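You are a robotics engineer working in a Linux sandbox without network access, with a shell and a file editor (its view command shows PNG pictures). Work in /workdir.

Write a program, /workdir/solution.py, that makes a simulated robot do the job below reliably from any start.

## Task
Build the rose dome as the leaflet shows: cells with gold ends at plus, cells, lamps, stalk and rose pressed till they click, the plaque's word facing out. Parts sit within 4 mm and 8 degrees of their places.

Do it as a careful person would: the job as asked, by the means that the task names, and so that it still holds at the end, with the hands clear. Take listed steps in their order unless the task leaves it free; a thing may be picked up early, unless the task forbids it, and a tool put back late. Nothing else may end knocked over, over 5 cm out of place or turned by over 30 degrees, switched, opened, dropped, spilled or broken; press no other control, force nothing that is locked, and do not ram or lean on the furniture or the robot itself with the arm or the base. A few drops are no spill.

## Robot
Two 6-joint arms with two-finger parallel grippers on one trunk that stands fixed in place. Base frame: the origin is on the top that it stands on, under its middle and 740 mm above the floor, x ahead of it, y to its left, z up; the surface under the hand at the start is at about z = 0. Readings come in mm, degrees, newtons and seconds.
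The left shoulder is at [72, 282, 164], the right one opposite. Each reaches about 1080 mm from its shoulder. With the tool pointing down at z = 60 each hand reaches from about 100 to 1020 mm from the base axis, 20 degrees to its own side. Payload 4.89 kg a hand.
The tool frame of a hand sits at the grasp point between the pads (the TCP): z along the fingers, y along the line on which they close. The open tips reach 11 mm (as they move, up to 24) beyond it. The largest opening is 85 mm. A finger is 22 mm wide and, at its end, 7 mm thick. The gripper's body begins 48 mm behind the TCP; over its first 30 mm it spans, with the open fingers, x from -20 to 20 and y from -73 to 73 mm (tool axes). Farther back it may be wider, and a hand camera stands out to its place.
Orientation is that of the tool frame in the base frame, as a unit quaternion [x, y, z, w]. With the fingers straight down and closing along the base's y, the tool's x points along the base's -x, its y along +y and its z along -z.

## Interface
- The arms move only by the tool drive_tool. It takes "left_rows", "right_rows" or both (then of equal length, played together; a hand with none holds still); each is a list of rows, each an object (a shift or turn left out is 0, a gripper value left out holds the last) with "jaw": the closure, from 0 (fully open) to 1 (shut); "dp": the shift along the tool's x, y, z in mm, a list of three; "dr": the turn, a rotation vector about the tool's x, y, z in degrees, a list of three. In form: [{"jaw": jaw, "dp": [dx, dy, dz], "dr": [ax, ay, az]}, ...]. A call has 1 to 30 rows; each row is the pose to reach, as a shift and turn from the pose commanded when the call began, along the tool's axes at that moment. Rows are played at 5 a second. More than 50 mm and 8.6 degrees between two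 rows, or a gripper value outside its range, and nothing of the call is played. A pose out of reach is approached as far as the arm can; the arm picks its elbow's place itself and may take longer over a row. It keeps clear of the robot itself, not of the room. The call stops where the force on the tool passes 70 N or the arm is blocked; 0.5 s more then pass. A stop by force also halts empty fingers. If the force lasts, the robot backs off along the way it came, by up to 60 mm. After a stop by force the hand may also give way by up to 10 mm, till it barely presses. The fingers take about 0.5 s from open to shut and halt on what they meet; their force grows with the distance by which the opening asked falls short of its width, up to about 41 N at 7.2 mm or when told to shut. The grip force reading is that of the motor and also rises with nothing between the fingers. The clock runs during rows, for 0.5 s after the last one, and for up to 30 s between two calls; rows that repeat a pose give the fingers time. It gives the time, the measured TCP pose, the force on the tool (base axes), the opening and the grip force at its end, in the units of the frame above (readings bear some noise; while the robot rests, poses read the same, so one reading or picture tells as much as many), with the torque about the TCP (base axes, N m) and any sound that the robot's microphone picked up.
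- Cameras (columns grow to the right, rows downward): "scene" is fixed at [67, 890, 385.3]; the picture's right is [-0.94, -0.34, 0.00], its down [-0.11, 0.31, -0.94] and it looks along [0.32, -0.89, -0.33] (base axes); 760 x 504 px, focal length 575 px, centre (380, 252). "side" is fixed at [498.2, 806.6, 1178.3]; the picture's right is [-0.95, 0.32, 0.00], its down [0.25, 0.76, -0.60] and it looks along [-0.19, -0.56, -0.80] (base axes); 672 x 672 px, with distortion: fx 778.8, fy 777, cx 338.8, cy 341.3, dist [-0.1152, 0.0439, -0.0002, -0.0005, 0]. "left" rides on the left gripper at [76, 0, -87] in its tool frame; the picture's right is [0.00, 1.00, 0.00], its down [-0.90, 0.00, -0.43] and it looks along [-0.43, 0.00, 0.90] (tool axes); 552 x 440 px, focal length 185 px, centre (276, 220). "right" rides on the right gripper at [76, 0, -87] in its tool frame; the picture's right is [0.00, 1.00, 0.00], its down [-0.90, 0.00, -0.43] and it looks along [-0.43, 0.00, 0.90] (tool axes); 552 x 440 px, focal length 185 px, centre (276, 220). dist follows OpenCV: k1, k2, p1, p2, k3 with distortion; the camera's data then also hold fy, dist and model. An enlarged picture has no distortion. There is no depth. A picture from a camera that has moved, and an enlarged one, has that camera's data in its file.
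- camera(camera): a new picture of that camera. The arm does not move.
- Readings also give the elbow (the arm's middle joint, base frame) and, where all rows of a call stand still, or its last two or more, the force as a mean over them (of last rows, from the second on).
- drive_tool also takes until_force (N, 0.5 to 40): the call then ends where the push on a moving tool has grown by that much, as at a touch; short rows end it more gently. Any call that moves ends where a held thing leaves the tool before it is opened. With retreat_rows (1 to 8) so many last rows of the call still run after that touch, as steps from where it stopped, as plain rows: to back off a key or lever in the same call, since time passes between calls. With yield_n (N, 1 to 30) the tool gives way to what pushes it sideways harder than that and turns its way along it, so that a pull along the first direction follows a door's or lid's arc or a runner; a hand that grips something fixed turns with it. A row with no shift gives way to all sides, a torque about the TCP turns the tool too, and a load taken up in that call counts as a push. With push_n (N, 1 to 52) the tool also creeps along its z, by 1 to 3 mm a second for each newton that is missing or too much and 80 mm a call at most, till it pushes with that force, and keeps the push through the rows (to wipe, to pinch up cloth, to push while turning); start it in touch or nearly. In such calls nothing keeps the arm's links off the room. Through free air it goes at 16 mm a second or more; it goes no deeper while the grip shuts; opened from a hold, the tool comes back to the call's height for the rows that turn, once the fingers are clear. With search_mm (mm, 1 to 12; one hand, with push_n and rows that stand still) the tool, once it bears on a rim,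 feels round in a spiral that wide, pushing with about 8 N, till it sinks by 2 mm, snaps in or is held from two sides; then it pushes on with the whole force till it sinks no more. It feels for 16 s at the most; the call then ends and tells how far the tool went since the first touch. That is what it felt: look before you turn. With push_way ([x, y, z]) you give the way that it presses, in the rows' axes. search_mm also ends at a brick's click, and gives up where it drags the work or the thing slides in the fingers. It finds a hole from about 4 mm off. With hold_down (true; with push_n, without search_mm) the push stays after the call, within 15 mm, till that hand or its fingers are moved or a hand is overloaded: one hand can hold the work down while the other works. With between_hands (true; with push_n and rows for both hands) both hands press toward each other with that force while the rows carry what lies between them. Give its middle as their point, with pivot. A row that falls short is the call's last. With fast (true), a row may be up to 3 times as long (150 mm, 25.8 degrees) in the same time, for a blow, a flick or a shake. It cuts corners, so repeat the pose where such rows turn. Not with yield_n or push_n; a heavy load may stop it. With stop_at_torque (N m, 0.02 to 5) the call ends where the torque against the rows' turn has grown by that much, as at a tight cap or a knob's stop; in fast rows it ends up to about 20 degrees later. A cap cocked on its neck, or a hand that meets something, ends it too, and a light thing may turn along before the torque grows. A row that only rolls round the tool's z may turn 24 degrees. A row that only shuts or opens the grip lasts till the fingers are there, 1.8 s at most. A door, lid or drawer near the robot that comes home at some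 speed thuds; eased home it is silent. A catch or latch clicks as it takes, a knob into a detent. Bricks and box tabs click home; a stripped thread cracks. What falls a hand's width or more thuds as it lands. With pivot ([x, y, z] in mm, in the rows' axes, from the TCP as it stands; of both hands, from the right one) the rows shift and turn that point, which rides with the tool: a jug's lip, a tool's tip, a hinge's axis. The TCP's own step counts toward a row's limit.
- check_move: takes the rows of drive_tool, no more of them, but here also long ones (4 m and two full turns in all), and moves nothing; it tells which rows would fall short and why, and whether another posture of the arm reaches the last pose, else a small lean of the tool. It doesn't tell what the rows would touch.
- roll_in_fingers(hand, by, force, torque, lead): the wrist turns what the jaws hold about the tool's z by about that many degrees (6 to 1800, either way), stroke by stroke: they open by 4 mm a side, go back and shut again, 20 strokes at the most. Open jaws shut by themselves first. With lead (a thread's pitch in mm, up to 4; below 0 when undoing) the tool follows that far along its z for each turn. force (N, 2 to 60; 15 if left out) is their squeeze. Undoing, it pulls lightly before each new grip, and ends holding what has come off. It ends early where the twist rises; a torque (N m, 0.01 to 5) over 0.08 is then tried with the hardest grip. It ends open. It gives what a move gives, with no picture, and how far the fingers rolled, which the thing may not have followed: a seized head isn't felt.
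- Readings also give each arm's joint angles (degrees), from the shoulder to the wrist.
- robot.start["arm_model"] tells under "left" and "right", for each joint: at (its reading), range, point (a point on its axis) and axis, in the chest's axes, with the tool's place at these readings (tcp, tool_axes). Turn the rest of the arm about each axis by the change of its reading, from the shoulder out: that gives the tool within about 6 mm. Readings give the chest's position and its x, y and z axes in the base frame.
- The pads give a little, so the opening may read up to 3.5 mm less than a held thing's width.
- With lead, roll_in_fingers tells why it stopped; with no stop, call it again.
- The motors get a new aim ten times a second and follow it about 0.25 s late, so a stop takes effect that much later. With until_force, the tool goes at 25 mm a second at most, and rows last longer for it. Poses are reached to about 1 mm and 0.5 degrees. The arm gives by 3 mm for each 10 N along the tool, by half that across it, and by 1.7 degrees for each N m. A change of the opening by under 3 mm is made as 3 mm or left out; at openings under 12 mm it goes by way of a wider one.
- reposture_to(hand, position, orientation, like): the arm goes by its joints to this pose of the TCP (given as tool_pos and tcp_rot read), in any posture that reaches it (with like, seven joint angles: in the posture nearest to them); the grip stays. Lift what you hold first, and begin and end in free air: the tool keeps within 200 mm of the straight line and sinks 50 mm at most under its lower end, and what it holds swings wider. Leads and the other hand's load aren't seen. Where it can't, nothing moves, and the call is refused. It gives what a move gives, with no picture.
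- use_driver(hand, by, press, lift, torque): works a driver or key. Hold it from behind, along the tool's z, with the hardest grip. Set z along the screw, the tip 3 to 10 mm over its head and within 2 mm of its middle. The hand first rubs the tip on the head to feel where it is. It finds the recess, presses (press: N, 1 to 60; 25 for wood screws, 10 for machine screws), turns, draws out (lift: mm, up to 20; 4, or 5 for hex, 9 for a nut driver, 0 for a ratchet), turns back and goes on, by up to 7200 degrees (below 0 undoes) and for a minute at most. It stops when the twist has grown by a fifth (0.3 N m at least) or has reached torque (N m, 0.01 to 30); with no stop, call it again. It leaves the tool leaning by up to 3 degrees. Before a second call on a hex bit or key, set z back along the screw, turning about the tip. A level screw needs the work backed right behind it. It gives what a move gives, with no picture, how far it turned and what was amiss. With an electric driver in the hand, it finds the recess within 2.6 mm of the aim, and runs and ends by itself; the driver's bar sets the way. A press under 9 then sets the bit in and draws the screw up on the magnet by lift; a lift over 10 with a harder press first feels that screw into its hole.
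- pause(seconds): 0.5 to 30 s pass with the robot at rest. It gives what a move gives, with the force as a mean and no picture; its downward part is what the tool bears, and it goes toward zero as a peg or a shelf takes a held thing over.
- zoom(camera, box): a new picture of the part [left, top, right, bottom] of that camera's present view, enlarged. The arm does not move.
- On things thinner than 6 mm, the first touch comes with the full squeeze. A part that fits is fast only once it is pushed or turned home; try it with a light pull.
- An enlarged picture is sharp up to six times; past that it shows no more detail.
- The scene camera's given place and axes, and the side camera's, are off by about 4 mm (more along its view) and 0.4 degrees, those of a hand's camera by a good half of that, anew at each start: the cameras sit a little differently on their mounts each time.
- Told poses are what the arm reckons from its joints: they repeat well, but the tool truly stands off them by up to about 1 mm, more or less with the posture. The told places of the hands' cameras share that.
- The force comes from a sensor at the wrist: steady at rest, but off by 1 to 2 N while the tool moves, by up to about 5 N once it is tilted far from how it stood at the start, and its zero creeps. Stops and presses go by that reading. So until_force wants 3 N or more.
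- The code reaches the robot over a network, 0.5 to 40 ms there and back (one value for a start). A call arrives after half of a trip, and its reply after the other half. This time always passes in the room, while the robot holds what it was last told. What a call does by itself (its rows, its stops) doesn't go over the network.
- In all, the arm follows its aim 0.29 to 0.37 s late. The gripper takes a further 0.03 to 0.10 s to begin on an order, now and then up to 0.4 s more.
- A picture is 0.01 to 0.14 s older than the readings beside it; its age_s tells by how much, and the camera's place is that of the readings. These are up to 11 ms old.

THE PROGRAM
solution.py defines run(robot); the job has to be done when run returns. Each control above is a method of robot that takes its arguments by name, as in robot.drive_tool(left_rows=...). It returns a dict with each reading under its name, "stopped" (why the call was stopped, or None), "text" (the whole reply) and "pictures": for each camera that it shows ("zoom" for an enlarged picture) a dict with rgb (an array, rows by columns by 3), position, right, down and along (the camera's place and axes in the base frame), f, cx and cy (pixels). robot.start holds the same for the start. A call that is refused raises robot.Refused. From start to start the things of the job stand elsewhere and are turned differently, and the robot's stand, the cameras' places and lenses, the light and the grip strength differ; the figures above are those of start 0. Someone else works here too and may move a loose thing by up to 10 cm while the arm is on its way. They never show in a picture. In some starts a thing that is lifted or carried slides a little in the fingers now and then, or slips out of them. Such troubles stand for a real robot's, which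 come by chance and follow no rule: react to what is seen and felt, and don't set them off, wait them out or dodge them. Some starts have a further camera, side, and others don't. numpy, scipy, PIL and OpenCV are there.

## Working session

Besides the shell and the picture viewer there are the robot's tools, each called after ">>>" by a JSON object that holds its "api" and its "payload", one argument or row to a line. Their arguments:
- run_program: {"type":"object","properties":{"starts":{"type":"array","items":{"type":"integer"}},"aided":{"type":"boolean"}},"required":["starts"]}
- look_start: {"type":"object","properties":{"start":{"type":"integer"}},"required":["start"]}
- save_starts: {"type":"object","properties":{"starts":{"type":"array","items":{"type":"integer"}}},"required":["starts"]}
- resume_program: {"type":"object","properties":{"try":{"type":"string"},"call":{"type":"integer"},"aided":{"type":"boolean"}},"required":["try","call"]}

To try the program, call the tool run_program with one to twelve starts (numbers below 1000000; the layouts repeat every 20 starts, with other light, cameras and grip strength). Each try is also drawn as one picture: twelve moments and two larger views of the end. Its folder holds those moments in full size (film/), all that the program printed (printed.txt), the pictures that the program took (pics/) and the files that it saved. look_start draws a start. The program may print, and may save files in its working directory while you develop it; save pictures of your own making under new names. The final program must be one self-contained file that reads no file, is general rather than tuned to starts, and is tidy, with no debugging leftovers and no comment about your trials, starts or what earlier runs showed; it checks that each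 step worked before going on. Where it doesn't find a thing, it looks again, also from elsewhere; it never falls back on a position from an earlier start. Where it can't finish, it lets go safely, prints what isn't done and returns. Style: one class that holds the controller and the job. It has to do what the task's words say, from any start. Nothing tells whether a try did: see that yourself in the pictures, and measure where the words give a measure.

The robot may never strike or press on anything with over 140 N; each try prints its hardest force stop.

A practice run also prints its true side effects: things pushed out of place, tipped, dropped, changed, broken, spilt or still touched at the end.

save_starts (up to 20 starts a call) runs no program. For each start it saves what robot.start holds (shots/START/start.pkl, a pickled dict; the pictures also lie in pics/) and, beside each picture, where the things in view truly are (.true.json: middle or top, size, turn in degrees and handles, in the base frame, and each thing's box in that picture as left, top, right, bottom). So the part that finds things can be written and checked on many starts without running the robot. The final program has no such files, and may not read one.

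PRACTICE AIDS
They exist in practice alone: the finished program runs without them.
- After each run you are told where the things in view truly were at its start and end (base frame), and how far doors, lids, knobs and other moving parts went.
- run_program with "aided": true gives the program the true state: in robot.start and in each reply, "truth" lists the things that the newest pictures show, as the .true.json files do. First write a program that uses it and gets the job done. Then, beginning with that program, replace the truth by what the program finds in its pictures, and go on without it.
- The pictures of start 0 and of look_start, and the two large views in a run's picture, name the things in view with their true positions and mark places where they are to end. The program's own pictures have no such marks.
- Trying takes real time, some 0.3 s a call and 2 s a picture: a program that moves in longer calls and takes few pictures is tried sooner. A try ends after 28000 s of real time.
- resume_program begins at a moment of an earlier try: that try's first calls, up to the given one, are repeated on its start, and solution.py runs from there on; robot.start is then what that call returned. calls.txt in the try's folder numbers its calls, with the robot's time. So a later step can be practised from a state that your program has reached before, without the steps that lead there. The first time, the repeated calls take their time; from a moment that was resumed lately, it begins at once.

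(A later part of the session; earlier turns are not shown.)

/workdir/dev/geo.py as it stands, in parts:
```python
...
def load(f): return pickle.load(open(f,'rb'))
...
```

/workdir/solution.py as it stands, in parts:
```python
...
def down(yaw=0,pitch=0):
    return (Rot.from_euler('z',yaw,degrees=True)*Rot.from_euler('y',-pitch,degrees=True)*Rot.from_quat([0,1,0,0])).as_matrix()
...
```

View /tmp/m.png

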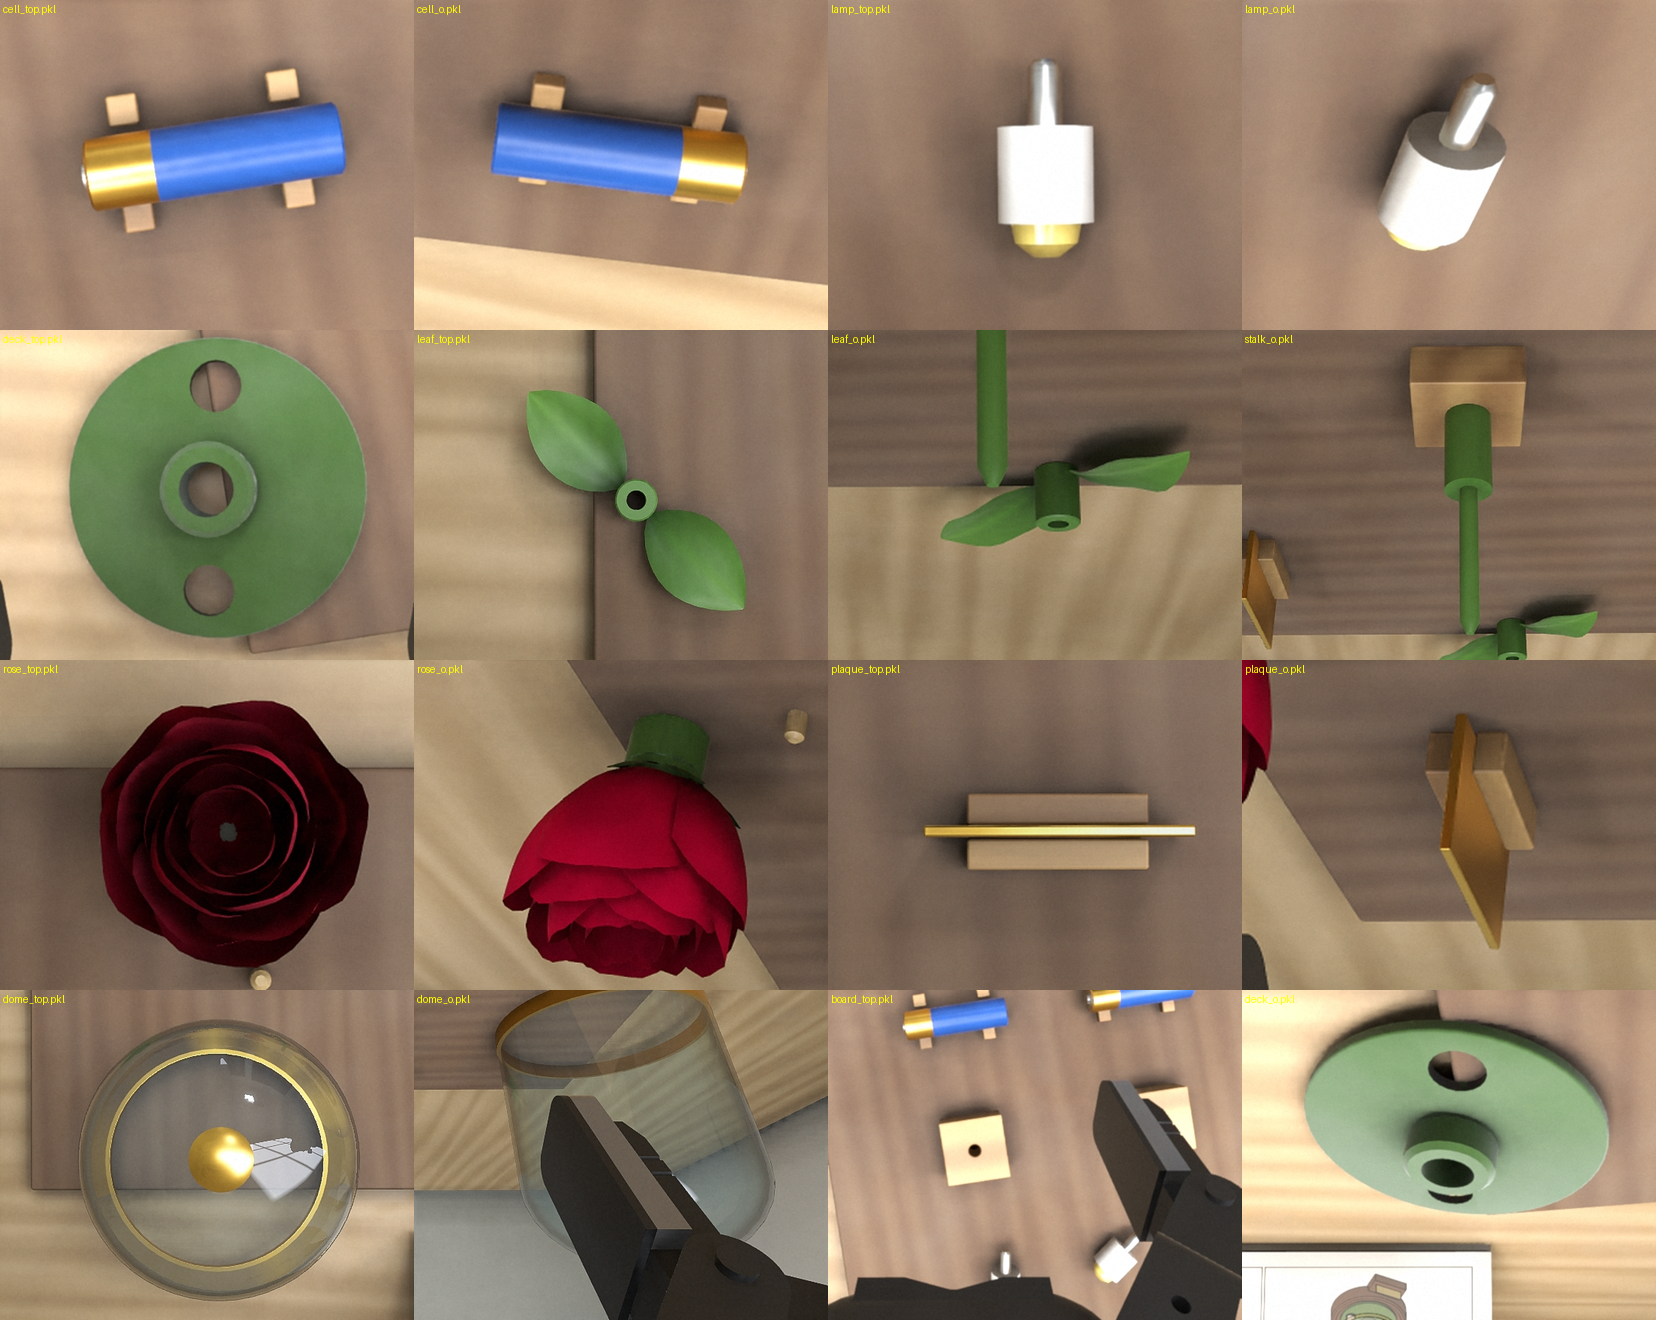

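View /tmp/m2.png

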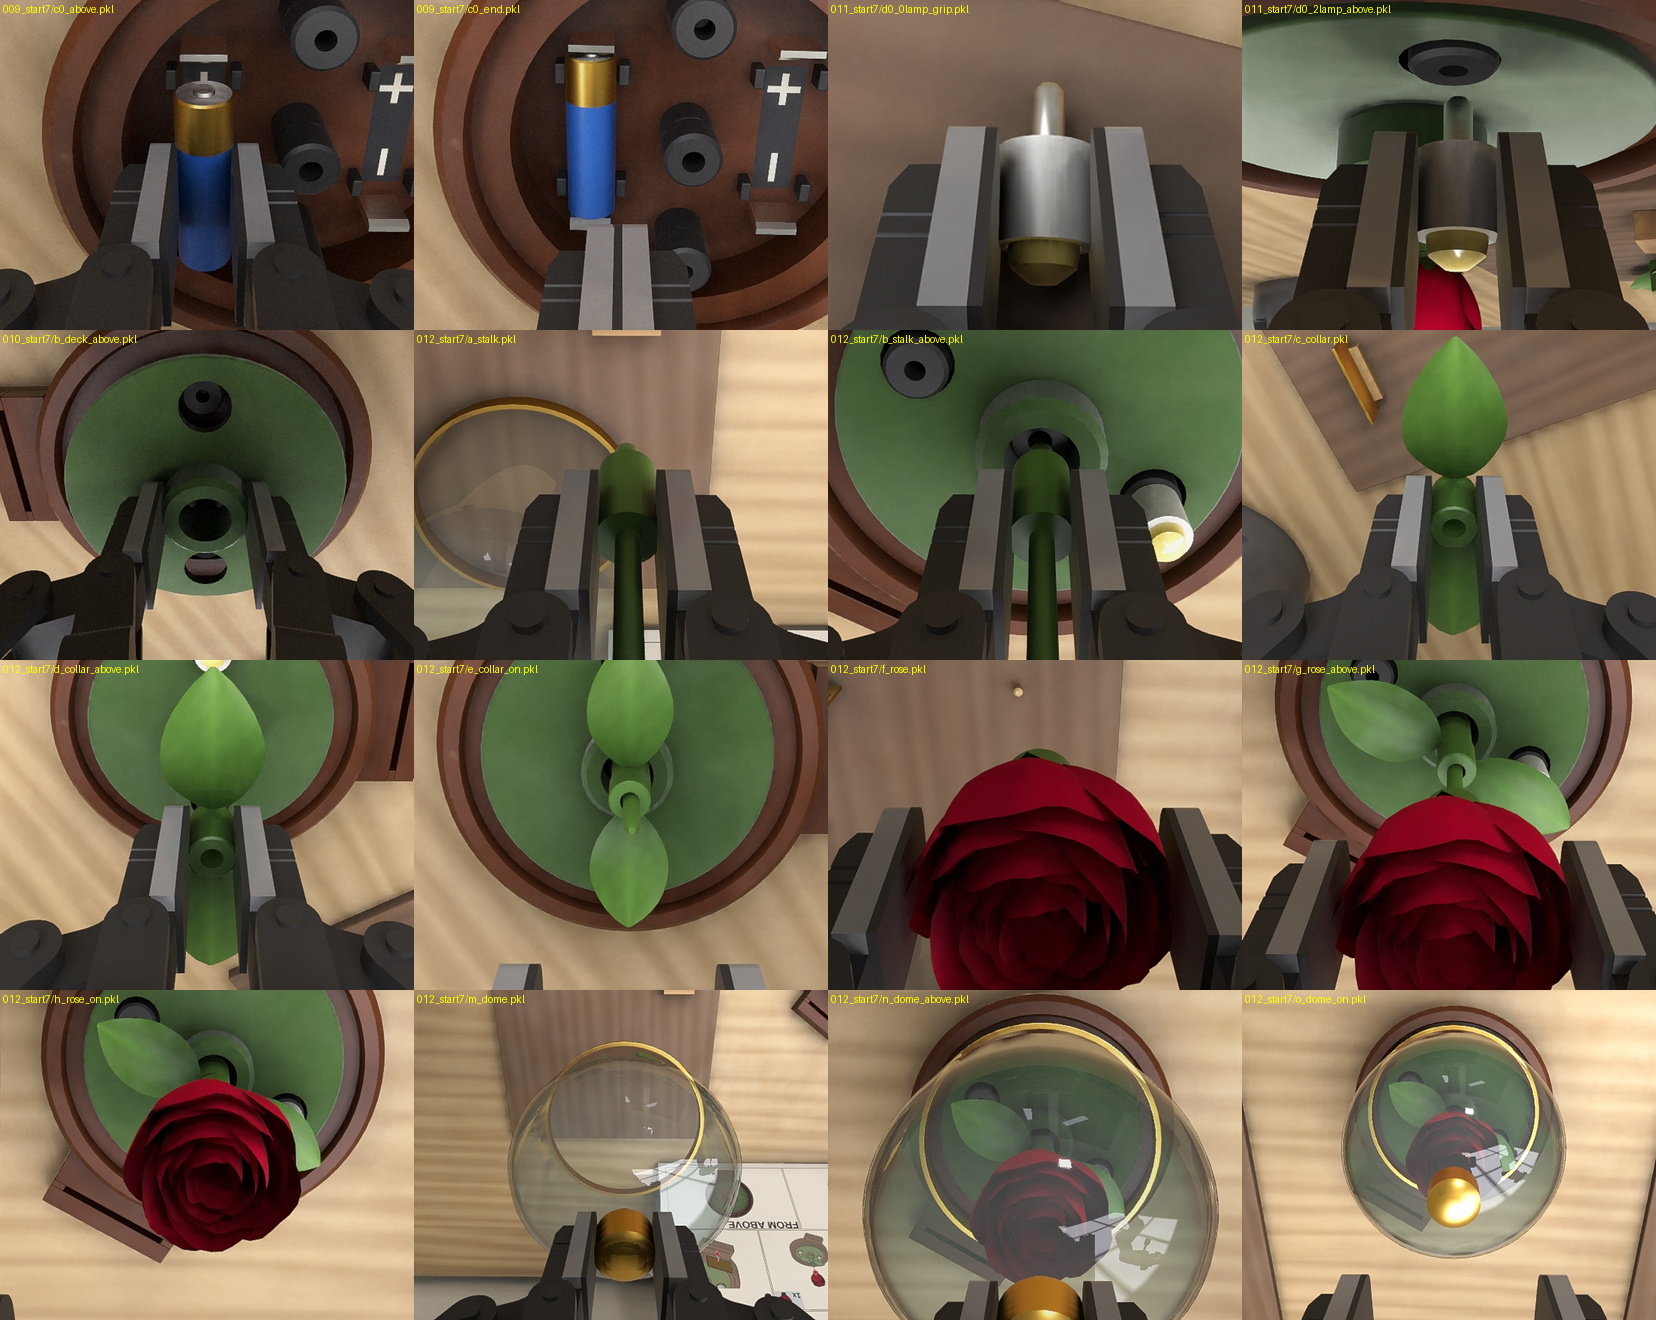

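```bash
mkdir -p /workdir/src && cd /workdir/src && cat > a_head.py <<'E'
"""Builds the rose dome: cells, moss deck, lamps, stalk, leaf collar, rose, plaque and glass dome.

Lengths are in mm, angles in degrees, forces in N. A pose is a 4x4 matrix in the robot's base frame.
"""
import itertools
from types import SimpleNamespace

import cv2
import numpy as np
from scipy.optimize import least_squares
from scipy.spatial.transform import Rotation

X, Y, Z = np.eye(3)
HANDS = ("left", "right")
SIDE = {"left": 1, "right": -1}


# ---------------------------------------------------------------- geometry

def unit(v):
    v = np.asarray(v, float)
    return v / np.maximum(np.linalg.norm(v, axis=-1, keepdims=True), 1e-9)


def length(v):
    return np.linalg.norm(v, axis=-1)


def heading(angle):
    return np.array([np.cos(np.radians(angle)), np.sin(np.radians(angle)), 0.0])


def bearing(v):
    return np.degrees(np.arctan2(v[1], v[0]))


def angle_between(a, b):
    return np.degrees(np.arccos(np.clip(unit(a) @ unit(b), -1, 1)))


def wrap(angle, period=360):
    return (angle + period / 2) % period - period / 2


def shift(*v):
    pose = np.eye(4)
    pose[:3, 3] = v if len(v) == 3 else v[0]
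    return pose


def turn(axis, angle=1.0):
    """Rotation about the axis by the angle times the axis' length."""
    pose = np.eye(4)
    pose[:3, :3] = cv2.Rodrigues(np.radians(np.asarray(axis, float) * angle))[0]
    return pose


def frame(origin, z, x):
    """Pose at the origin with the given z axis and its x axis as near to x as can be."""
    z = unit(z)
    y = unit(np.cross(z, x))
    pose = shift(origin)
    pose[:3, :3] = np.column_stack([np.cross(y, z), y, z])
    return pose


def inverse(pose):
    back = np.eye(4)
    back[:3, :3] = pose[:3, :3].T
    back[:3, 3] = -pose[:3, :3].T @ pose[:3, 3]
    return back


def place(pose, points=(0, 0, 0)):
    return np.asarray(points, float) @ pose[:3, :3].T + pose[:3, 3]


def twist(pose):
    """Shift and rotation vector of a pose."""
    return pose[:3, 3].copy(), Rotation.from_matrix(pose[:3, :3]).as_rotvec(degrees=True)


def between(start, goal, step=40.0):
    """Poses along the straight line to the goal, the start left out."""
    move, spin = twist(inverse(start) @ goal)
    count = int(max(1, np.ceil(length(move) / step), np.ceil(length(spin) / 7.0)))
    return [start @ shift(move * k / count) @ turn(spin, k / count) for k in range(1, count + 1)]


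def tool_down(point, yaw=0.0, lean=0.0):
    """Tool pose with the fingers down and the camera behind them as seen along the yaw."""
    return shift(point) @ turn(Z, yaw) @ turn(Y, 180.0 - lean)


def finger_reach(opening):
    """How far the finger tips stand beyond the TCP."""
    return np.interp(opening, [0, 9, 17, 25, 34.4, 51, 68.5, 85], [23.8, 24.2, 24.1, 23.8, 23, 20.7, 16.9, 10.8])


E
cat > c_motion.py <<'E'
class Trouble(Exception):
    """A step did not work out."""


class RoseDomeBuilder:
    """The controller of the two arms and the job that they do."""

    def __init__(self, robot):
        self.robot = robot
        self.reply = robot.start
        self.arm = {hand: self.arm_geometry(hand) for hand in HANDS}
        self.aim = {hand: self.measured(hand) for hand in HANDS}
        self.opening = {hand: self.reply[hand + "_width"] for hand in HANDS}
        self.mount = {hand: inverse(self.aim[hand]) @ camera_pose(robot.start["pictures"][hand]) for hand in HANDS}
        self.mount_error = {hand: np.eye(4) for hand in HANDS}
        self.clicks = 0
        self.leaflet = None
        self.things = {}
        self.held = {hand: None for hand in HANDS}

    # ------------------------------------------------------------ arm geometry

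    def arm_geometry(self, hand):
        model = self.robot.start["arm_model"][hand]
        point, axis = np.array(model["point"]), np.array(model["axis"])
        across = axis[1]
        span = lambda a, b: length(np.cross(point[b] - point[a], across))
        return SimpleNamespace(
            foot=point[0] + self.robot.start["chest position"],
            offset=(point[5] - point[0]) @ across,
            upper=span(1, 3), fore=span(3, 4),
            wrist=abs((point[6] - point[5]) @ axis[5]),
            tool=abs((np.array(model["tcp"]) - point[5]) @ axis[6]),
            roll_limit=model["range"][6][1] - 4)

    def wrist_axes(self, hand, point, along):
        """Wrist centre, the axis that shoulder and elbow turn about, and the axis of the fifth joint."""
        arm = self.arm[hand]
        centre = point - arm.tool * along
        out = (centre - arm.foot)[:2]
        swing = np.degrees(np.arcsin(np.clip(arm.offset / length(out), -1, 1)))
        across = heading(bearing(out) - swing + 90)
        return centre, across, unit(np.cross(along, across))

    def roll_of(self, hand, pose):
        fifth = self.wrist_axes(hand, pose[:3, 3], pose[:3, 2])[2]
        return np.degrees(np.arctan2(-fifth @ pose[:3, 1], -fifth @ pose[:3, 0]))

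    def rolled(self, hand, point, along, roll):
        return frame(point, along, -self.wrist_axes(hand, point, along)[2]) @ turn(Z, -roll)

    def arm_spheres(self, hand, pose):
        """Spheres that cover the arm behind the fingers, or None where the arm can't take the pose."""
        arm = self.arm[hand]
        centre, across, fifth = self.wrist_axes(hand, pose[:3, 3], pose[:3, 2])
        knuckle = centre - arm.wrist * fifth
        wrist = knuckle - arm.offset * across
        span = wrist - arm.foot
        far = length(span)
        if (not 150 < far < arm.upper + arm.fore - 8 or span @ np.cross(across, Z) < 60
                or abs(across @ pose[:3, 2]) > 0.93 or abs(self.roll_of(hand, pose)) > arm.roll_limit):
            return None
        ahead = (arm.upper ** 2 - arm.fore ** 2 + far ** 2) / (2 * far)
        elbow = arm.foot + unit(span) * ahead + unit(np.cross(span, across)) * np.sqrt(arm.upper ** 2 - ahead ** 2)
        links = [np.linspace(a, b, n) for a, b, n in (
            (elbow, wrist, 8), (wrist, knuckle, 3), (knuckle, centre, 3), (centre, place(pose, -150 * Z), 3))]
        links = np.column_stack([np.vstack(links), np.full(17, 58.0)])
        return np.vstack([links, np.column_stack([place(pose, GRIPPER[:, :3]), GRIPPER[:, 3]])])

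    def clearance(self, spheres, ignore=()):
        """Least gap between the spheres and the table, the leaflet and the things that are known."""
        point, radius = spheres[:, :3], spheres[:, 3]
        gaps = [point[:, 2]]
        if self.leaflet is not None:
            depth, along, up = place(inverse(self.leaflet), point).T
            slope = np.radians(LEAFLET_SLOPE)
            gaps.append(np.maximum.reduce([up * np.cos(slope) - depth * np.sin(slope),
                                           abs(along) - LEAFLET_WIDTH / 2, up - LEAFLET_HEIGHT]))
            gaps.append(LEAFLET_DEPTH - depth)
        for name, thing in self.things.items():
            if name not in ignore and thing.pose is not None:
                local = place(inverse(thing.pose), point)
                for x, y, reach, low, high in thing.kind.hull:
                    out = length(local[:, :2] - (x, y)) - reach
                    over = np.maximum(low - local[:, 2], local[:, 2] - high)
                    gaps.append(np.where((out > 0) & (over > 0), np.hypot(out, over), np.maximum(out, over)))
        return (np.array(gaps) - radius).min()

    def arm_clear(self, hand, pose, margin=4.0):
        spheres = self.arm_spheres(hand, pose)
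        return spheres is not None and self.clearance(spheres) > margin

    def hand_spheres(self, hand, pose):
        """Spheres round the finger tips and what they hold."""
        half = self.opening[hand] / 2 + 6
        spheres = [np.append(place(pose, (0, y, z)), 14) for y in (-half, half) for z in (-10, 12)]
        if self.held[hand] is not None:
            part = pose @ self.held[hand].grip
            spheres += [np.append(place(part, s[:3]), s[3]) for s in self.held[hand].kind.spheres]
        return np.array(spheres)

    # ------------------------------------------------------------ motion

    def measured(self, hand):
        pose = shift(self.reply[hand + "_tool_pos"])
        pose[:3, :3] = Rotation.from_quat(self.reply[hand + "_tcp_rot"]).as_matrix()
        return pose

    def rows(self, hand, poses):
        back = inverse(self.aim[hand])
        return [{"dp": move.tolist(), "dr": spin.tolist()} for move, spin in (twist(back @ pose) for pose in poses)]

    def reachable(self, hand, poses):
        text = self.robot.check_move(**{hand + "_rows": self.rows(hand, poses)})["text"]
        return "every row is in reach" in text

    def drive(self, hand, poses, opening=None, **options):
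        """Plays the poses; returns why the hand stopped early, or None."""
        for first in range(0, len(poses), 22):
            chunk = poses[first:first + 22]
            rows = self.rows(hand, chunk)
            if opening is not None:
                self.opening[hand] = opening
                rows = [dict(row, jaw=float(np.clip(1 - opening / 85, 0, 1))) for row in rows]
            self.reply = self.robot.drive_tool(**{hand + "_rows": rows}, **options)
            self.clicks += "snap" in str(self.reply.get("heard", ""))
            stop = self.reply["stopped"] or ("out of reach" if "out of reach" in self.reply["text"] else None)
            if stop and "lies on the row" in stop:
                start, way = self.aim[hand], place(chunk[-1]) - place(self.aim[hand])
                self.aim[hand] = shift(unit(way) * ((place(self.measured(hand)) - place(start)) @ unit(way))) @ start
            else:
                self.aim[hand] = self.measured(hand) if stop or "push_n" in options else chunk[-1]
            if stop:
                return stop
        return None

    def move(self, hand, goal, step=25.0, rest=1, **options):
        return self.drive(hand, between(self.aim[hand], goal, step) + [goal] * rest, **options)

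    def set_opening(self, hand, opening):
        self.drive(hand, [self.aim[hand]] * 3, opening=opening)

    def crossing(self, hand, start, goal):
        """Poses that swing round the arm's foot and keep the last joint inside its range."""
        foot = self.arm[hand].foot * (1, 1, 0)
        ends = np.array([[length((place(pose) - foot)[:2]), bearing(place(pose) - foot), pose[2, 3],
                          self.roll_of(hand, pose), *pose[:3, 2]] for pose in (start, goal)])

        def pose_at(share):
            radius, swing, height, roll, *along = ends[0] + share * (ends[1] - ends[0])
            return self.rolled(hand, foot + radius * heading(swing) + height * Z, unit(along), roll)

        knots = [pose_at(share) for share in np.linspace(0, 1, 9)]
        legs = [twist(inverse(a) @ b) for a, b in zip(knots, knots[1:])]
        count = int(np.ceil(8 * max(max(length(move) / 38, length(spin) / 7) for move, spin in legs) + 1e-6))
        return [pose_at(k / count) for k in range(1, count + 1)]

    def routes(self, hand, start, goal):
        """Ways through free air, the lowest first: up, across and down."""
        low, high = sorted((start[2, 3], goal[2, 3]))
        heights = [(start[2, 3], goal[2, 3])] + [(max(h, start[2, 3]), max(h, goal[2, 3]))
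                                                 for h in np.arange(low + 35, max(high, 400) + 35, 35)]
        for first, last in heights:
            up, over = shift((first - start[2, 3]) * Z) @ start, shift((last - goal[2, 3]) * Z) @ goal
            across = self.crossing(hand, up, over)
            inner = [pose for pose in across if min(length((place(pose) - place(end))[:2]) for end in (start, goal)) > 8]
            if all(self.arm_clear(hand, pose, 12) and self.clearance(self.hand_spheres(hand, pose)) > 8 for pose in inner):
                yield between(start, up)[:int(first > start[2, 3]) * 99] + across + between(over, goal)

    def travel(self, hand, goal, opening=None):
        """Goes to the goal through free air; tells whether there was a way."""
        if not self.arm_clear(hand, goal):
            return False
        for route in itertools.islice(self.routes(hand, self.aim[hand], goal), 0, 6, 2):
            if self.reachable(hand, thinned(route, 24)):
                stop = self.drive(hand, route + [goal] * 2, opening=opening)
                if stop:
                    raise Trouble("the %s hand stopped on its way: %s" % (hand, stop))
                return True
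        return False

    def park(self, hand):
        goal = tool_down((340, 340 * SIDE[hand], 600))
        if length(place(self.aim[hand]) - place(goal)) > 5:
            self.travel(hand, goal)

E
cat > b_tmp.py <<'E'
def thinned(poses, count):
    return [poses[int(round(k))] for k in np.linspace(0, len(poses) - 1, min(count, len(poses)) + 1)[1:]]


def camera_pose(picture):
    return frame(picture["position"], picture["along"], picture["right"])


GRIPPER = np.array([(0, y, -63, 22) for y in (-52, -20, 20, 52)] + [(0, 0, -105, 44), (45, 0, -100, 22), (80, 0, -98, 26)], float)
LEAFLET_WIDTH, LEAFLET_HEIGHT, LEAFLET_DEPTH, LEAFLET_SLOPE = 420, 265, 200, 54


E
cat > ../dev/x_survey.py <<'E'

def run(robot):
    import pickle
    b=RoseDomeBuilder(robot)
    out=dict(start={k:v for k,v in robot.start.items() if k!='pictures'},pics=[],truth={})
    def snap(h,box,tag):
        rep=robot.zoom(camera=h,box=box)
        out['pics'].append(dict(rep['pictures']['zoom'],hand=h,tag=tag,tool=b.aim[h],box=box))
        for t in rep.get('truth',[]): out['truth'][(t['name'],tuple(t['centre']))]=t
    for h in HANDS:
        ok=b.travel(h,tool_down((350,260*SIDE[h],430)),opening=85)
        print(h,ok,b.reply[h+'_joint angles'],round(b.roll_of(h,b.aim[h]),1),b.reply[h+'_elbow'],np.round(b.arm_spheres(h,b.aim[h])[0]))
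    for h in HANDS:
        snap(h,[0,0,552,440],'full')
        for x in (136,266):
            for y in (0,110,200):
                snap(h,[x,y,x+150,y+120],'tile')
    pickle.dump(out,open('survey.pkl','wb'))
E
cd /workdir; cat src/a_head.py src/b_tmp.py src/c_motion.py dev/x_survey.py > solution.py; python3 - <<'E'
import pickle,numpy as np
for s in range(0,20,2):
    d=pickle.load(open(f'/workdir/shots/{s}/start.pkl','rb'))
    print(s,d['left_tool_pos'],d['right_tool_pos'],d['chest position'],{k:(np.round(v['position']).tolist(),round(v['f']),v['rgb'].shape[:2],'dist' in v) for k,v in d['pictures'].items() if k!='left'})
print(d['pictures']['left'].keys())
E
```

```text
0 [665.2, 336.6, 283.5] [508.9, -236.3, 301.0] [-0.1, -0.1, 164.0] {'scene': ([67.0, 890.0, 385.0], 575, (504, 760), False), 'right': ([434.0, -237.0, 388.0], 185, (440, 552), False), 'side': ([498.0, 807.0, 1178.0], 779, (672, 672), True)}
2 [504.3, 247.5, 319.1] [546.1, -129.1, 338.6] [-0.2, -0.0, 164.0] {'scene': ([278.0, 901.0, 656.0], 496, (504, 760), False), 'right': ([470.0, -128.0, 425.0], 185, (440, 552), False), 'side': ([-282.0, 1424.0, 1040.0], 804, (672, 672), True)}
4 [519.7, 211.0, 290.1] [518.4, -215.0, 289.1] [-0.0, -0.1, 164.0] {'scene': ([-16.0, 823.0, 659.0], 583, (504, 760), False), 'right': ([443.0, -215.0, 376.0], 185, (440, 552), False), 'side': ([-241.0, 1432.0, 1034.0], 804, (672, 672), True)}
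6 [559.3, 49.0, 341.0] [569.9, -463.7, 310.0] [-0.0, 0.0, 164.0] {'scene': ([-216.0, 986.0, 881.0], 692, (504, 760), False), 'right': ([494.0, -464.0, 397.0], 185, (440, 552), False), 'side': ([183.0, 1858.0, 1350.0], 804, (672, 672), True)}
8 [569.2, 172.9, 284.7] [648.3, -327.2, 273.8] [-0.1, 0.1, 164.0] {'scene': ([227.0, 899.0, 653.0], 517, (504, 760), False), 'right': ([573.0, -328.0, 361.0], 185, (440, 552), False), 'side': ([-613.0, 1759.0, 1260.0], 804, (672, 672), True)}
10 [551.9, 104.0, 317.3] [598.2, -327.5, 348.4] [0.0, -0.0, 163.9] {'scene': ([-202.0, 457.0, 840.0], 525, (504, 760), False), 'right': ([523.0, -328.0, 436.0], 185, (440, 552), False), 'side': ([-100.0, -181.0, 1400.0], 748, (672, 672), True)}
12 [531.6, 179.6, 277.6] [500.6, -253.2, 276.1] [0.0, 0.1, 164.0] {'scene': ([308.0, 1178.0, 1358.0], 692, (504, 760), False), 'right': ([425.0, -254.0, 363.0], 185, (440, 552), False), 'side': ([16.0, -75.0, 1070.0], 574, (672, 672), True)}
14 [518.4, 214.5, 297.4] [483.1, -285.1, 338.6] [0.1, -0.1, 163.9] {'scene': ([39.0, 823.0, 1188.0], 680, (504, 760), False), 'right': ([408.0, -285.0, 426.0], 185, (440, 552), False), 'side': ([33.0, 872.0, 525.0], 620, (672, 672), True)}
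16 [598.8, 145.9, 284.9] [599.6, -434.0, 283.3] [0.3, 0.0, 163.9] {'scene': ([232.0, 773.0, 641.0], 600, (504, 760), False), 'right': ([524.0, -433.0, 370.0], 185, (440, 552), False), 'side': ([-581.0, 1659.0, 1241.0], 804, (672, 672), True)}
18 [502.8, 248.2, 332.4] [642.2, -271.9, 291.1] [0.1, 0.2, 164.0] {'scene': ([80.0, 725.0, 1206.0], 648, (504, 760), False), 'right': ([566.0, -273.0, 378.0], 185, (440, 552), False), 'side': ([76.0, 17.0, 1068.0], 527, (672, 672), True)}
dict_keys(['position', 'right', 'down', 'along', 'f', 'cx', 'cy', 'age_s', 'rgb'])
```

>>> {"api": "run_program", "payload": {
  "starts": [20,21,22],
  "aided": true
}}

```text
start 20: the program ran to its end; ended at 6 s after 18 calls; force stops 0; side effects: none; picture: runs/013_start20/film.png
truly, at the start (base frame, mm): dome base middle [279.0, 19.0, 15.0], turned -63.0 degrees; moss deck middle [434.0, 261.0, 16.0], turned -2.0 degrees; rose leaf collar middle [355.0, -336.0, 17.0], turned -135.0 degrees; brass plaque middle [255.0, -270.0, 22.0], turned -90.0 degrees; clear dome middle [494.0, -249.0, 88.0], turned -31.0 degrees; battery cell middle [212.0, 399.0, 15.0], turned -81.0 degrees; battery cell middle [226.0, 310.0, 15.0], turned -81.0 degrees; lamp plug middle [342.0, 391.0, 15.0], turned 46.0 degrees; lamp plug middle [354.0, 335.0, 15.0], turned 91.0 degrees; rose stalk middle [335.0, -155.0, 48.0], turned -90.0 degrees; velvet rose head middle [224.0, -167.0, 35.0], turned 142.0 degrees; rose dome leaflet middle [629.0, 70.0, 133.0], turned -90.0 degrees; rose dome parts board middle [327.0, 371.0, 10.0], turned -81.0 degrees; rose dome trimmings board middle [360.0, -230.0, 11.0], turned -90.0 degrees
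truly, at the end (base frame, mm): dome base middle [279.0, 19.0, 15.0], turned -63.0 degrees; moss deck middle [434.0, 261.0, 16.0], turned -2.0 degrees; rose leaf collar middle [355.0, -336.0, 17.0], turned -135.0 degrees; brass plaque middle [255.0, -270.0, 22.0], turned -90.0 degrees; clear dome middle [494.0, -249.0, 88.0], turned -31.0 degrees; battery cell middle [212.0, 399.0, 15.0], turned -81.0 degrees; battery cell middle [226.0, 310.0, 15.0], turned -81.0 degrees; lamp plug middle [342.0, 391.0, 15.0], turned 46.0 degrees; lamp plug middle [354.0, 335.0, 15.0], turned 91.0 degrees; rose stalk middle [335.0, -155.0, 48.0], turned -90.0 degrees; velvet rose head middle [224.0, -167.0, 35.0], turned 142.0 degrees; rose dome trimmings board middle [360.0, -230.0, 11.0], turned -90.0 degrees; rose dome parts board middle [327.0, 371.0, 10.0], turned -81.0 degrees
left True [4.9, -23.7, 0.0, 96.0, 72.2, 89.8, 4.9] 5.0 [-110.9, 428.0, 553.1] [-110.  435.  553.   58.]
right True [5.0, -23.7, 0.0, 96.1, 72.3, 90.1, 5.1] -5.0 [-111.0, -428.0, 553.0] [-110. -435.  553.   58.]

start 21: the program ran to its end; ended at 6 s after 18 calls; force stops 0; side effects: none; picture: runs/013_start21/film.png
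truly, at the start (base frame, mm): dome base middle [354.0, 51.0, 15.0], turned 114.0 degrees; moss deck middle [514.0, 370.0, 17.0], turned -87.0 degrees; rose leaf collar middle [343.0, -262.0, 17.0], turned -92.0 degrees; clear dome middle [471.0, -268.0, 88.0], turned -132.0 degrees; battery cell middle [256.0, 410.0, 15.0], turned -96.0 degrees; battery cell middle [246.0, 320.0, 15.0], turned -96.0 degrees; lamp plug middle [356.0, 414.0, 15.0], turned -137.0 degrees; lamp plug middle [337.0, 263.0, 15.0], turned 119.0 degrees; rose stalk middle [347.0, -152.0, 48.0], turned -92.0 degrees; velvet rose head middle [126.0, -207.0, 27.0], turned -137.0 degrees; rose dome leaflet middle [640.0, 66.0, 133.0], turned -89.0 degrees; rose dome trimmings board middle [369.0, -228.0, 11.0], turned -92.0 degrees; rose dome parts board middle [359.0, 354.0, 10.0], turned -96.0 degrees
truly, at the end (base frame, mm): dome base middle [354.0, 51.0, 15.0], turned 114.0 degrees; moss deck middle [514.0, 370.0, 17.0], turned -87.0 degrees; rose leaf collar middle [343.0, -262.0, 17.0], turned -92.0 degrees; clear dome middle [471.0, -268.0, 88.0], turned -132.0 degrees; battery cell middle [256.0, 410.0, 15.0], turned -96.0 degrees; battery cell middle [246.0, 320.0, 15.0], turned -96.0 degrees; lamp plug middle [356.0, 414.0, 15.0], turned -137.0 degrees; lamp plug middle [337.0, 263.0, 15.0], turned 119.0 degrees; rose stalk middle [347.0, -152.0, 48.0], turned -92.0 degrees; velvet rose head middle [126.0, -207.0, 27.0], turned -137.0 degrees; rose dome trimmings board middle [369.0, -228.0, 11.0], turned -92.0 degrees; rose dome parts board middle [359.0, 354.0, 10.0], turned -96.0 degrees
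left True [5.1, -23.7, 0.0, 96.1, 72.5, 90.0, 5.0] 5.0 [-111.1, 428.0, 553.0] [-110.  435.  553.   58.]
right True [4.8, -23.9, 0.0, 96.2, 72.4, 89.9, 4.9] -5.0 [-111.9, -427.9, 552.9] [-110. -435.  553.   58.]

start 22: the program ran to its end; ended at 5 s after 18 calls; force stops 0; side effects: none; picture: runs/013_start22/film.png
truly, at the start (base frame, mm): dome base middle [279.0, 108.0, 15.0], turned -100.0 degrees; moss deck middle [503.0, 457.0, 17.0], turned 136.0 degrees; rose leaf collar middle [317.0, -308.0, 9.0], turned -179.0 degrees; brass plaque middle [255.0, -220.0, 22.0], turned -90.0 degrees; clear dome middle [432.0, -133.0, 88.0], turned 170.0 degrees; battery cell middle [263.0, 428.0, 15.0], turned -90.0 degrees; battery cell middle [263.0, 338.0, 15.0], turned -90.0 degrees; lamp plug middle [402.0, 527.0, 7.0], turned 110.0 degrees; lamp plug middle [455.0, 241.0, 7.0], turned -178.0 degrees; rose stalk middle [335.0, -105.0, 48.0], turned -90.0 degrees; velvet rose head middle [118.0, -61.0, 27.0], turned 104.0 degrees; rose dome leaflet middle [636.0, 57.0, 133.0], turned -90.0 degrees; rose dome parts board middle [372.0, 383.0, 10.0], turned -90.0 degrees; rose dome trimmings board middle [360.0, -180.0, 11.0], turned -90.0 degrees
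truly, at the end (base frame, mm): dome base middle [279.0, 108.0, 15.0], turned -100.0 degrees; moss deck middle [503.0, 457.0, 17.0], turned 136.0 degrees; rose leaf collar middle [317.0, -308.0, 9.0], turned -179.0 degrees; brass plaque middle [255.0, -220.0, 22.0], turned -90.0 degrees; clear dome middle [432.0, -133.0, 88.0], turned 170.0 degrees; battery cell middle [263.0, 428.0, 15.0], turned -90.0 degrees; battery cell middle [263.0, 338.0, 15.0], turned -90.0 degrees; lamp plug middle [402.0, 527.0, 7.0], turned 110.0 degrees; lamp plug middle [455.0, 241.0, 7.0], turned -178.0 degrees; rose stalk middle [335.0, -105.0, 48.0], turned -90.0 degrees; velvet rose head middle [118.0, -61.0, 27.0], turned 104.0 degrees; rose dome trimmings board middle [360.0, -180.0, 11.0], turned -90.0 degrees; rose dome parts board middle [372.0, 383.0, 10.0], turned -90.0 degrees
left True [5.0, -23.6, 0.0, 96.0, 72.3, 89.9, 5.1] 5.0 [-110.0, 428.0, 554.0] [-110.  435.  553.   58.]
right True [4.9, -23.8, 0.0, 96.1, 72.3, 89.8, 4.8] -5.0 [-111.1, -428.1, 553.0] [-110. -435.  553.   58.]
```

```bash
cd /workdir; cat > dev/sheet.py <<'E'
import numpy as np,cv2
def sheet(ims,out,cols,scale=1,labels=None):
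    ims=[cv2.resize(np.ascontiguousarray(i if i.ndim==3 else np.dstack([i]*3)).astype(np.uint8),None,fx=scale,fy=scale,interpolation=cv2.INTER_AREA) for i in ims]
    h=max(i.shape[0] for i in ims);w=max(i.shape[1] for i in ims)
    o=np.zeros((h*((len(ims)+cols-1)//cols),w*cols,3),np.uint8)
    for k,i in enumerate(ims):
        if labels: cv2.putText(i,str(labels[k]),(3,13),0,.45,(0,0,0),3);cv2.putText(i,str(labels[k]),(3,13),0,.45,(255,255,0),1)
        o[k//cols*h:k//cols*h+i.shape[0],k%cols*w:k%cols*w+i.shape[1]]=i
    cv2.imwrite(out,o[...,::-1])
E
python3 - <<'E'
import sys;sys.path.insert(0,'dev')
import pickle
from sheet import *
d=pickle.load(open('runs/013_start22/survey.pkl','rb'))
sheet([p['rgb'] for p in d['pics']],'/tmp/m.png',4,.75)
for p in d['pics'][:3]: print({k:v for k,v in p.items() if k not in('rgb','tool')})
E
```

```text
{'position': array([274. , 259.3, 518. ]), 'right': array([-0.0019,  1.    , -0.0033]), 'down': array([0.9039, 0.0031, 0.4278]), 'along': array([ 0.4278, -0.0021, -0.9039]), 'f': 185.0, 'cx': 276.0, 'cy': 220.0, 'age_s': 0.046, 'hand': 'left', 'tag': 'full', 'box': [0, 0, 552, 440]}
{'position': array([274. , 259.3, 518. ]), 'right': array([-0.0019,  1.    , -0.0033]), 'down': array([0.9039, 0.0031, 0.4278]), 'along': array([ 0.4278, -0.0021, -0.9039]), 'f': 678.3, 'cx': 514.3, 'cy': 806.7, 'age_s': 0.023, 'hand': 'left', 'tag': 'tile', 'box': [136, 0, 286, 120]}
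{'position': array([274. , 259.3, 518. ]), 'right': array([-0.0019,  1.    , -0.0033]), 'down': array([0.9039, 0.0031, 0.4278]), 'along': array([ 0.4278, -0.0021, -0.9039]), 'f': 678.3, 'cx': 514.3, 'cy': 403.3, 'age_s': 0.043, 'hand': 'left', 'tag': 'tile', 'box': [136, 110, 286, 230]}
```

View /tmp/m.png

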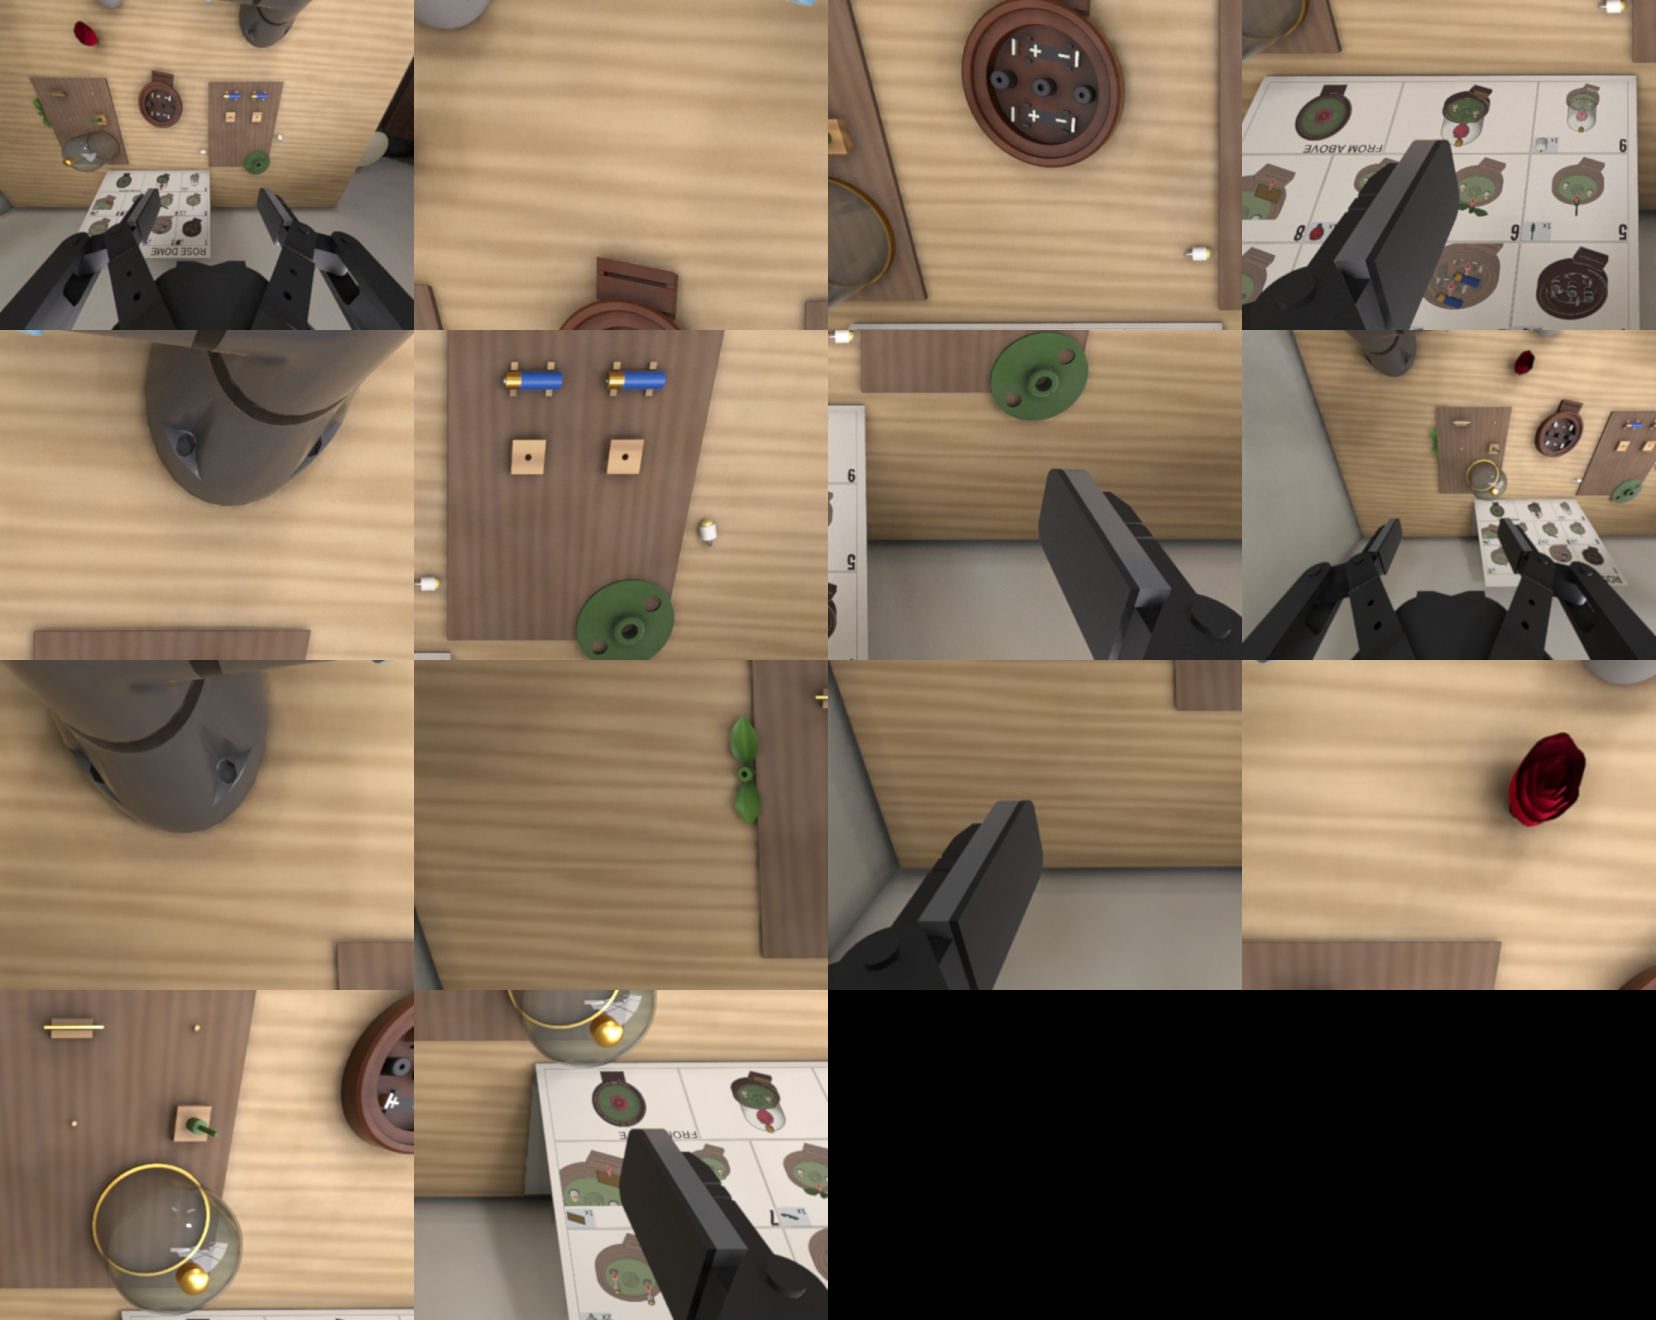

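```bash
cd /workdir; df -h . | tail -1; ls runs/013_start22/pics | head -4; cat runs/013_start22/pics/$(ls runs/013_start22/pics | grep json | tail -1) | head -c 600; cat > dev/x_collect.py <<'E'

def view_pose(b,hand,point,distance,elevation,azimuth):
    pose=tool_down((0,0,0),azimuth,max(0,72-elevation))
    sight=np.cos(np.radians(elevation))*heading(azimuth)-np.sin(np.radians(elevation))*Z
    return shift(point-distance*sight-place(pose@b.mount[hand]))@pose

def run(robot):
    import pickle
    b=RoseDomeBuilder(robot)
    out=dict(start={k:v for k,v in robot.start.items() if k!='pictures'},pics=[],truth={})
    def snap(h,box,tag,**kw):
        rep=robot.zoom(camera=h,box=box)
        p=dict(rep['pictures']['zoom'],hand=h,tag=tag,tool=b.aim[h],box=box,**kw)
        p['rgb']=cv2.imencode('.png',p['rgb'])[1]
        out['pics'].append(p)
        for t in rep.get('truth',[]): out['truth'][(t['name'],tuple(np.round(np.array(t['centre'])/60)) if 'cell' in t['name'] or 'lamp' in t['name'] else 0)]=t
    def close(h,P,size,tag,**kw):
        c=place(inverse(b.aim[h]@b.mount[h]),P); u,v=276+185*c[0]/c[2],220+185*c[1]/c[2]; w=max(36.7,185*size/c[2]/2)
        snap(h,[int(max(0,u-w*1.25)),int(max(0,v-w)),int(min(552,u+w*1.25)),int(min(440,v+w))],tag,P=P,**kw)
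    for h in HANDS: b.travel(h,tool_down((380,270*SIDE[h],430)),opening=85)
    for h in HANDS:
        snap(h,[0,0,552,440],'full')
        for x in (121,261):
            for y in (15,125):
                snap(h,[x,y,x+170,y+135],'tile')
    T=list(out['truth'].values())
    L=[t for t in T if 'leaflet' in t['name']][0]
    b.leaflet=shift(np.array(L['centre'])*(1,1,0))@turn(Z,L['yaw']+90)@shift(-96,0,0)
    for i,t in enumerate(T):
        if 'board' in t['name'] or 'leaflet' in t['name']: continue
        b.things[i]=SimpleNamespace(pose=shift(np.array(t['centre'])*(1,1,0)),kind=SimpleNamespace(hull=[(0,0,max(t['size'][:2])/2,0,t['foot_top_z'][1])]))
    for h,names in (('left',['base','cell','lamp','deck']),('right',['base','stalk','collar','rose head','plaque','clear'])):
        b.park('right' if h=='left' else 'left')
        for n in names:
            for i,t in enumerate(T):
                if n not in t['name'] or 'board' in t['name']: continue
                P=np.array(t['centre']); size=max(t['size'])*1.3+15; dist=max(180,size*1.15)+(60 if n=='clear' else 0)
                used=[]
                for el in ((90,90,60,60) if n=='base' else (90,50,50)):
                    az0=bearing(P-b.arm[h].foot)+(90 if n=='base' else 0)
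                    for d in (0,30,-30,60,-60,90,-90,120,-120,150,-150,180):
                        az=az0+d
                        if any(e==el and abs(wrap(az-a))<(140 if n=='base' or n=='plaque' else 70) for e,a in used): continue
                        g=view_pose(b,h,P,dist,el,az)
                        if b.arm_clear(h,g,12) and b.clearance(b.hand_spheres(h,g))>10 and b.travel(h,g):
                            used.append((el,az)); close(h,P,size,n,thing=t,el=el,az=az); break
                    else: print('no view',h,n,el,P)
    pickle.dump(out,open('survey.pkl','wb'))
E
cat src/a_head.py src/b_tmp.py src/c_motion.py dev/x_collect.py > solution.py
```

```text
/dev/vda        252G  1.8G   80G   3% /
000_left.json
000_left.png
000_right.json
000_right.png
{"position": [273.6, -260.0, 517.0], "right": [-0.0019, 1.0, 0.0016], "down": [0.9033, 0.0011, 0.429], "along": [0.429, 0.0022, -0.9033], "f": 678.3, "cx": 37.7, "cy": 73.3, "age_s": 0.03}
```

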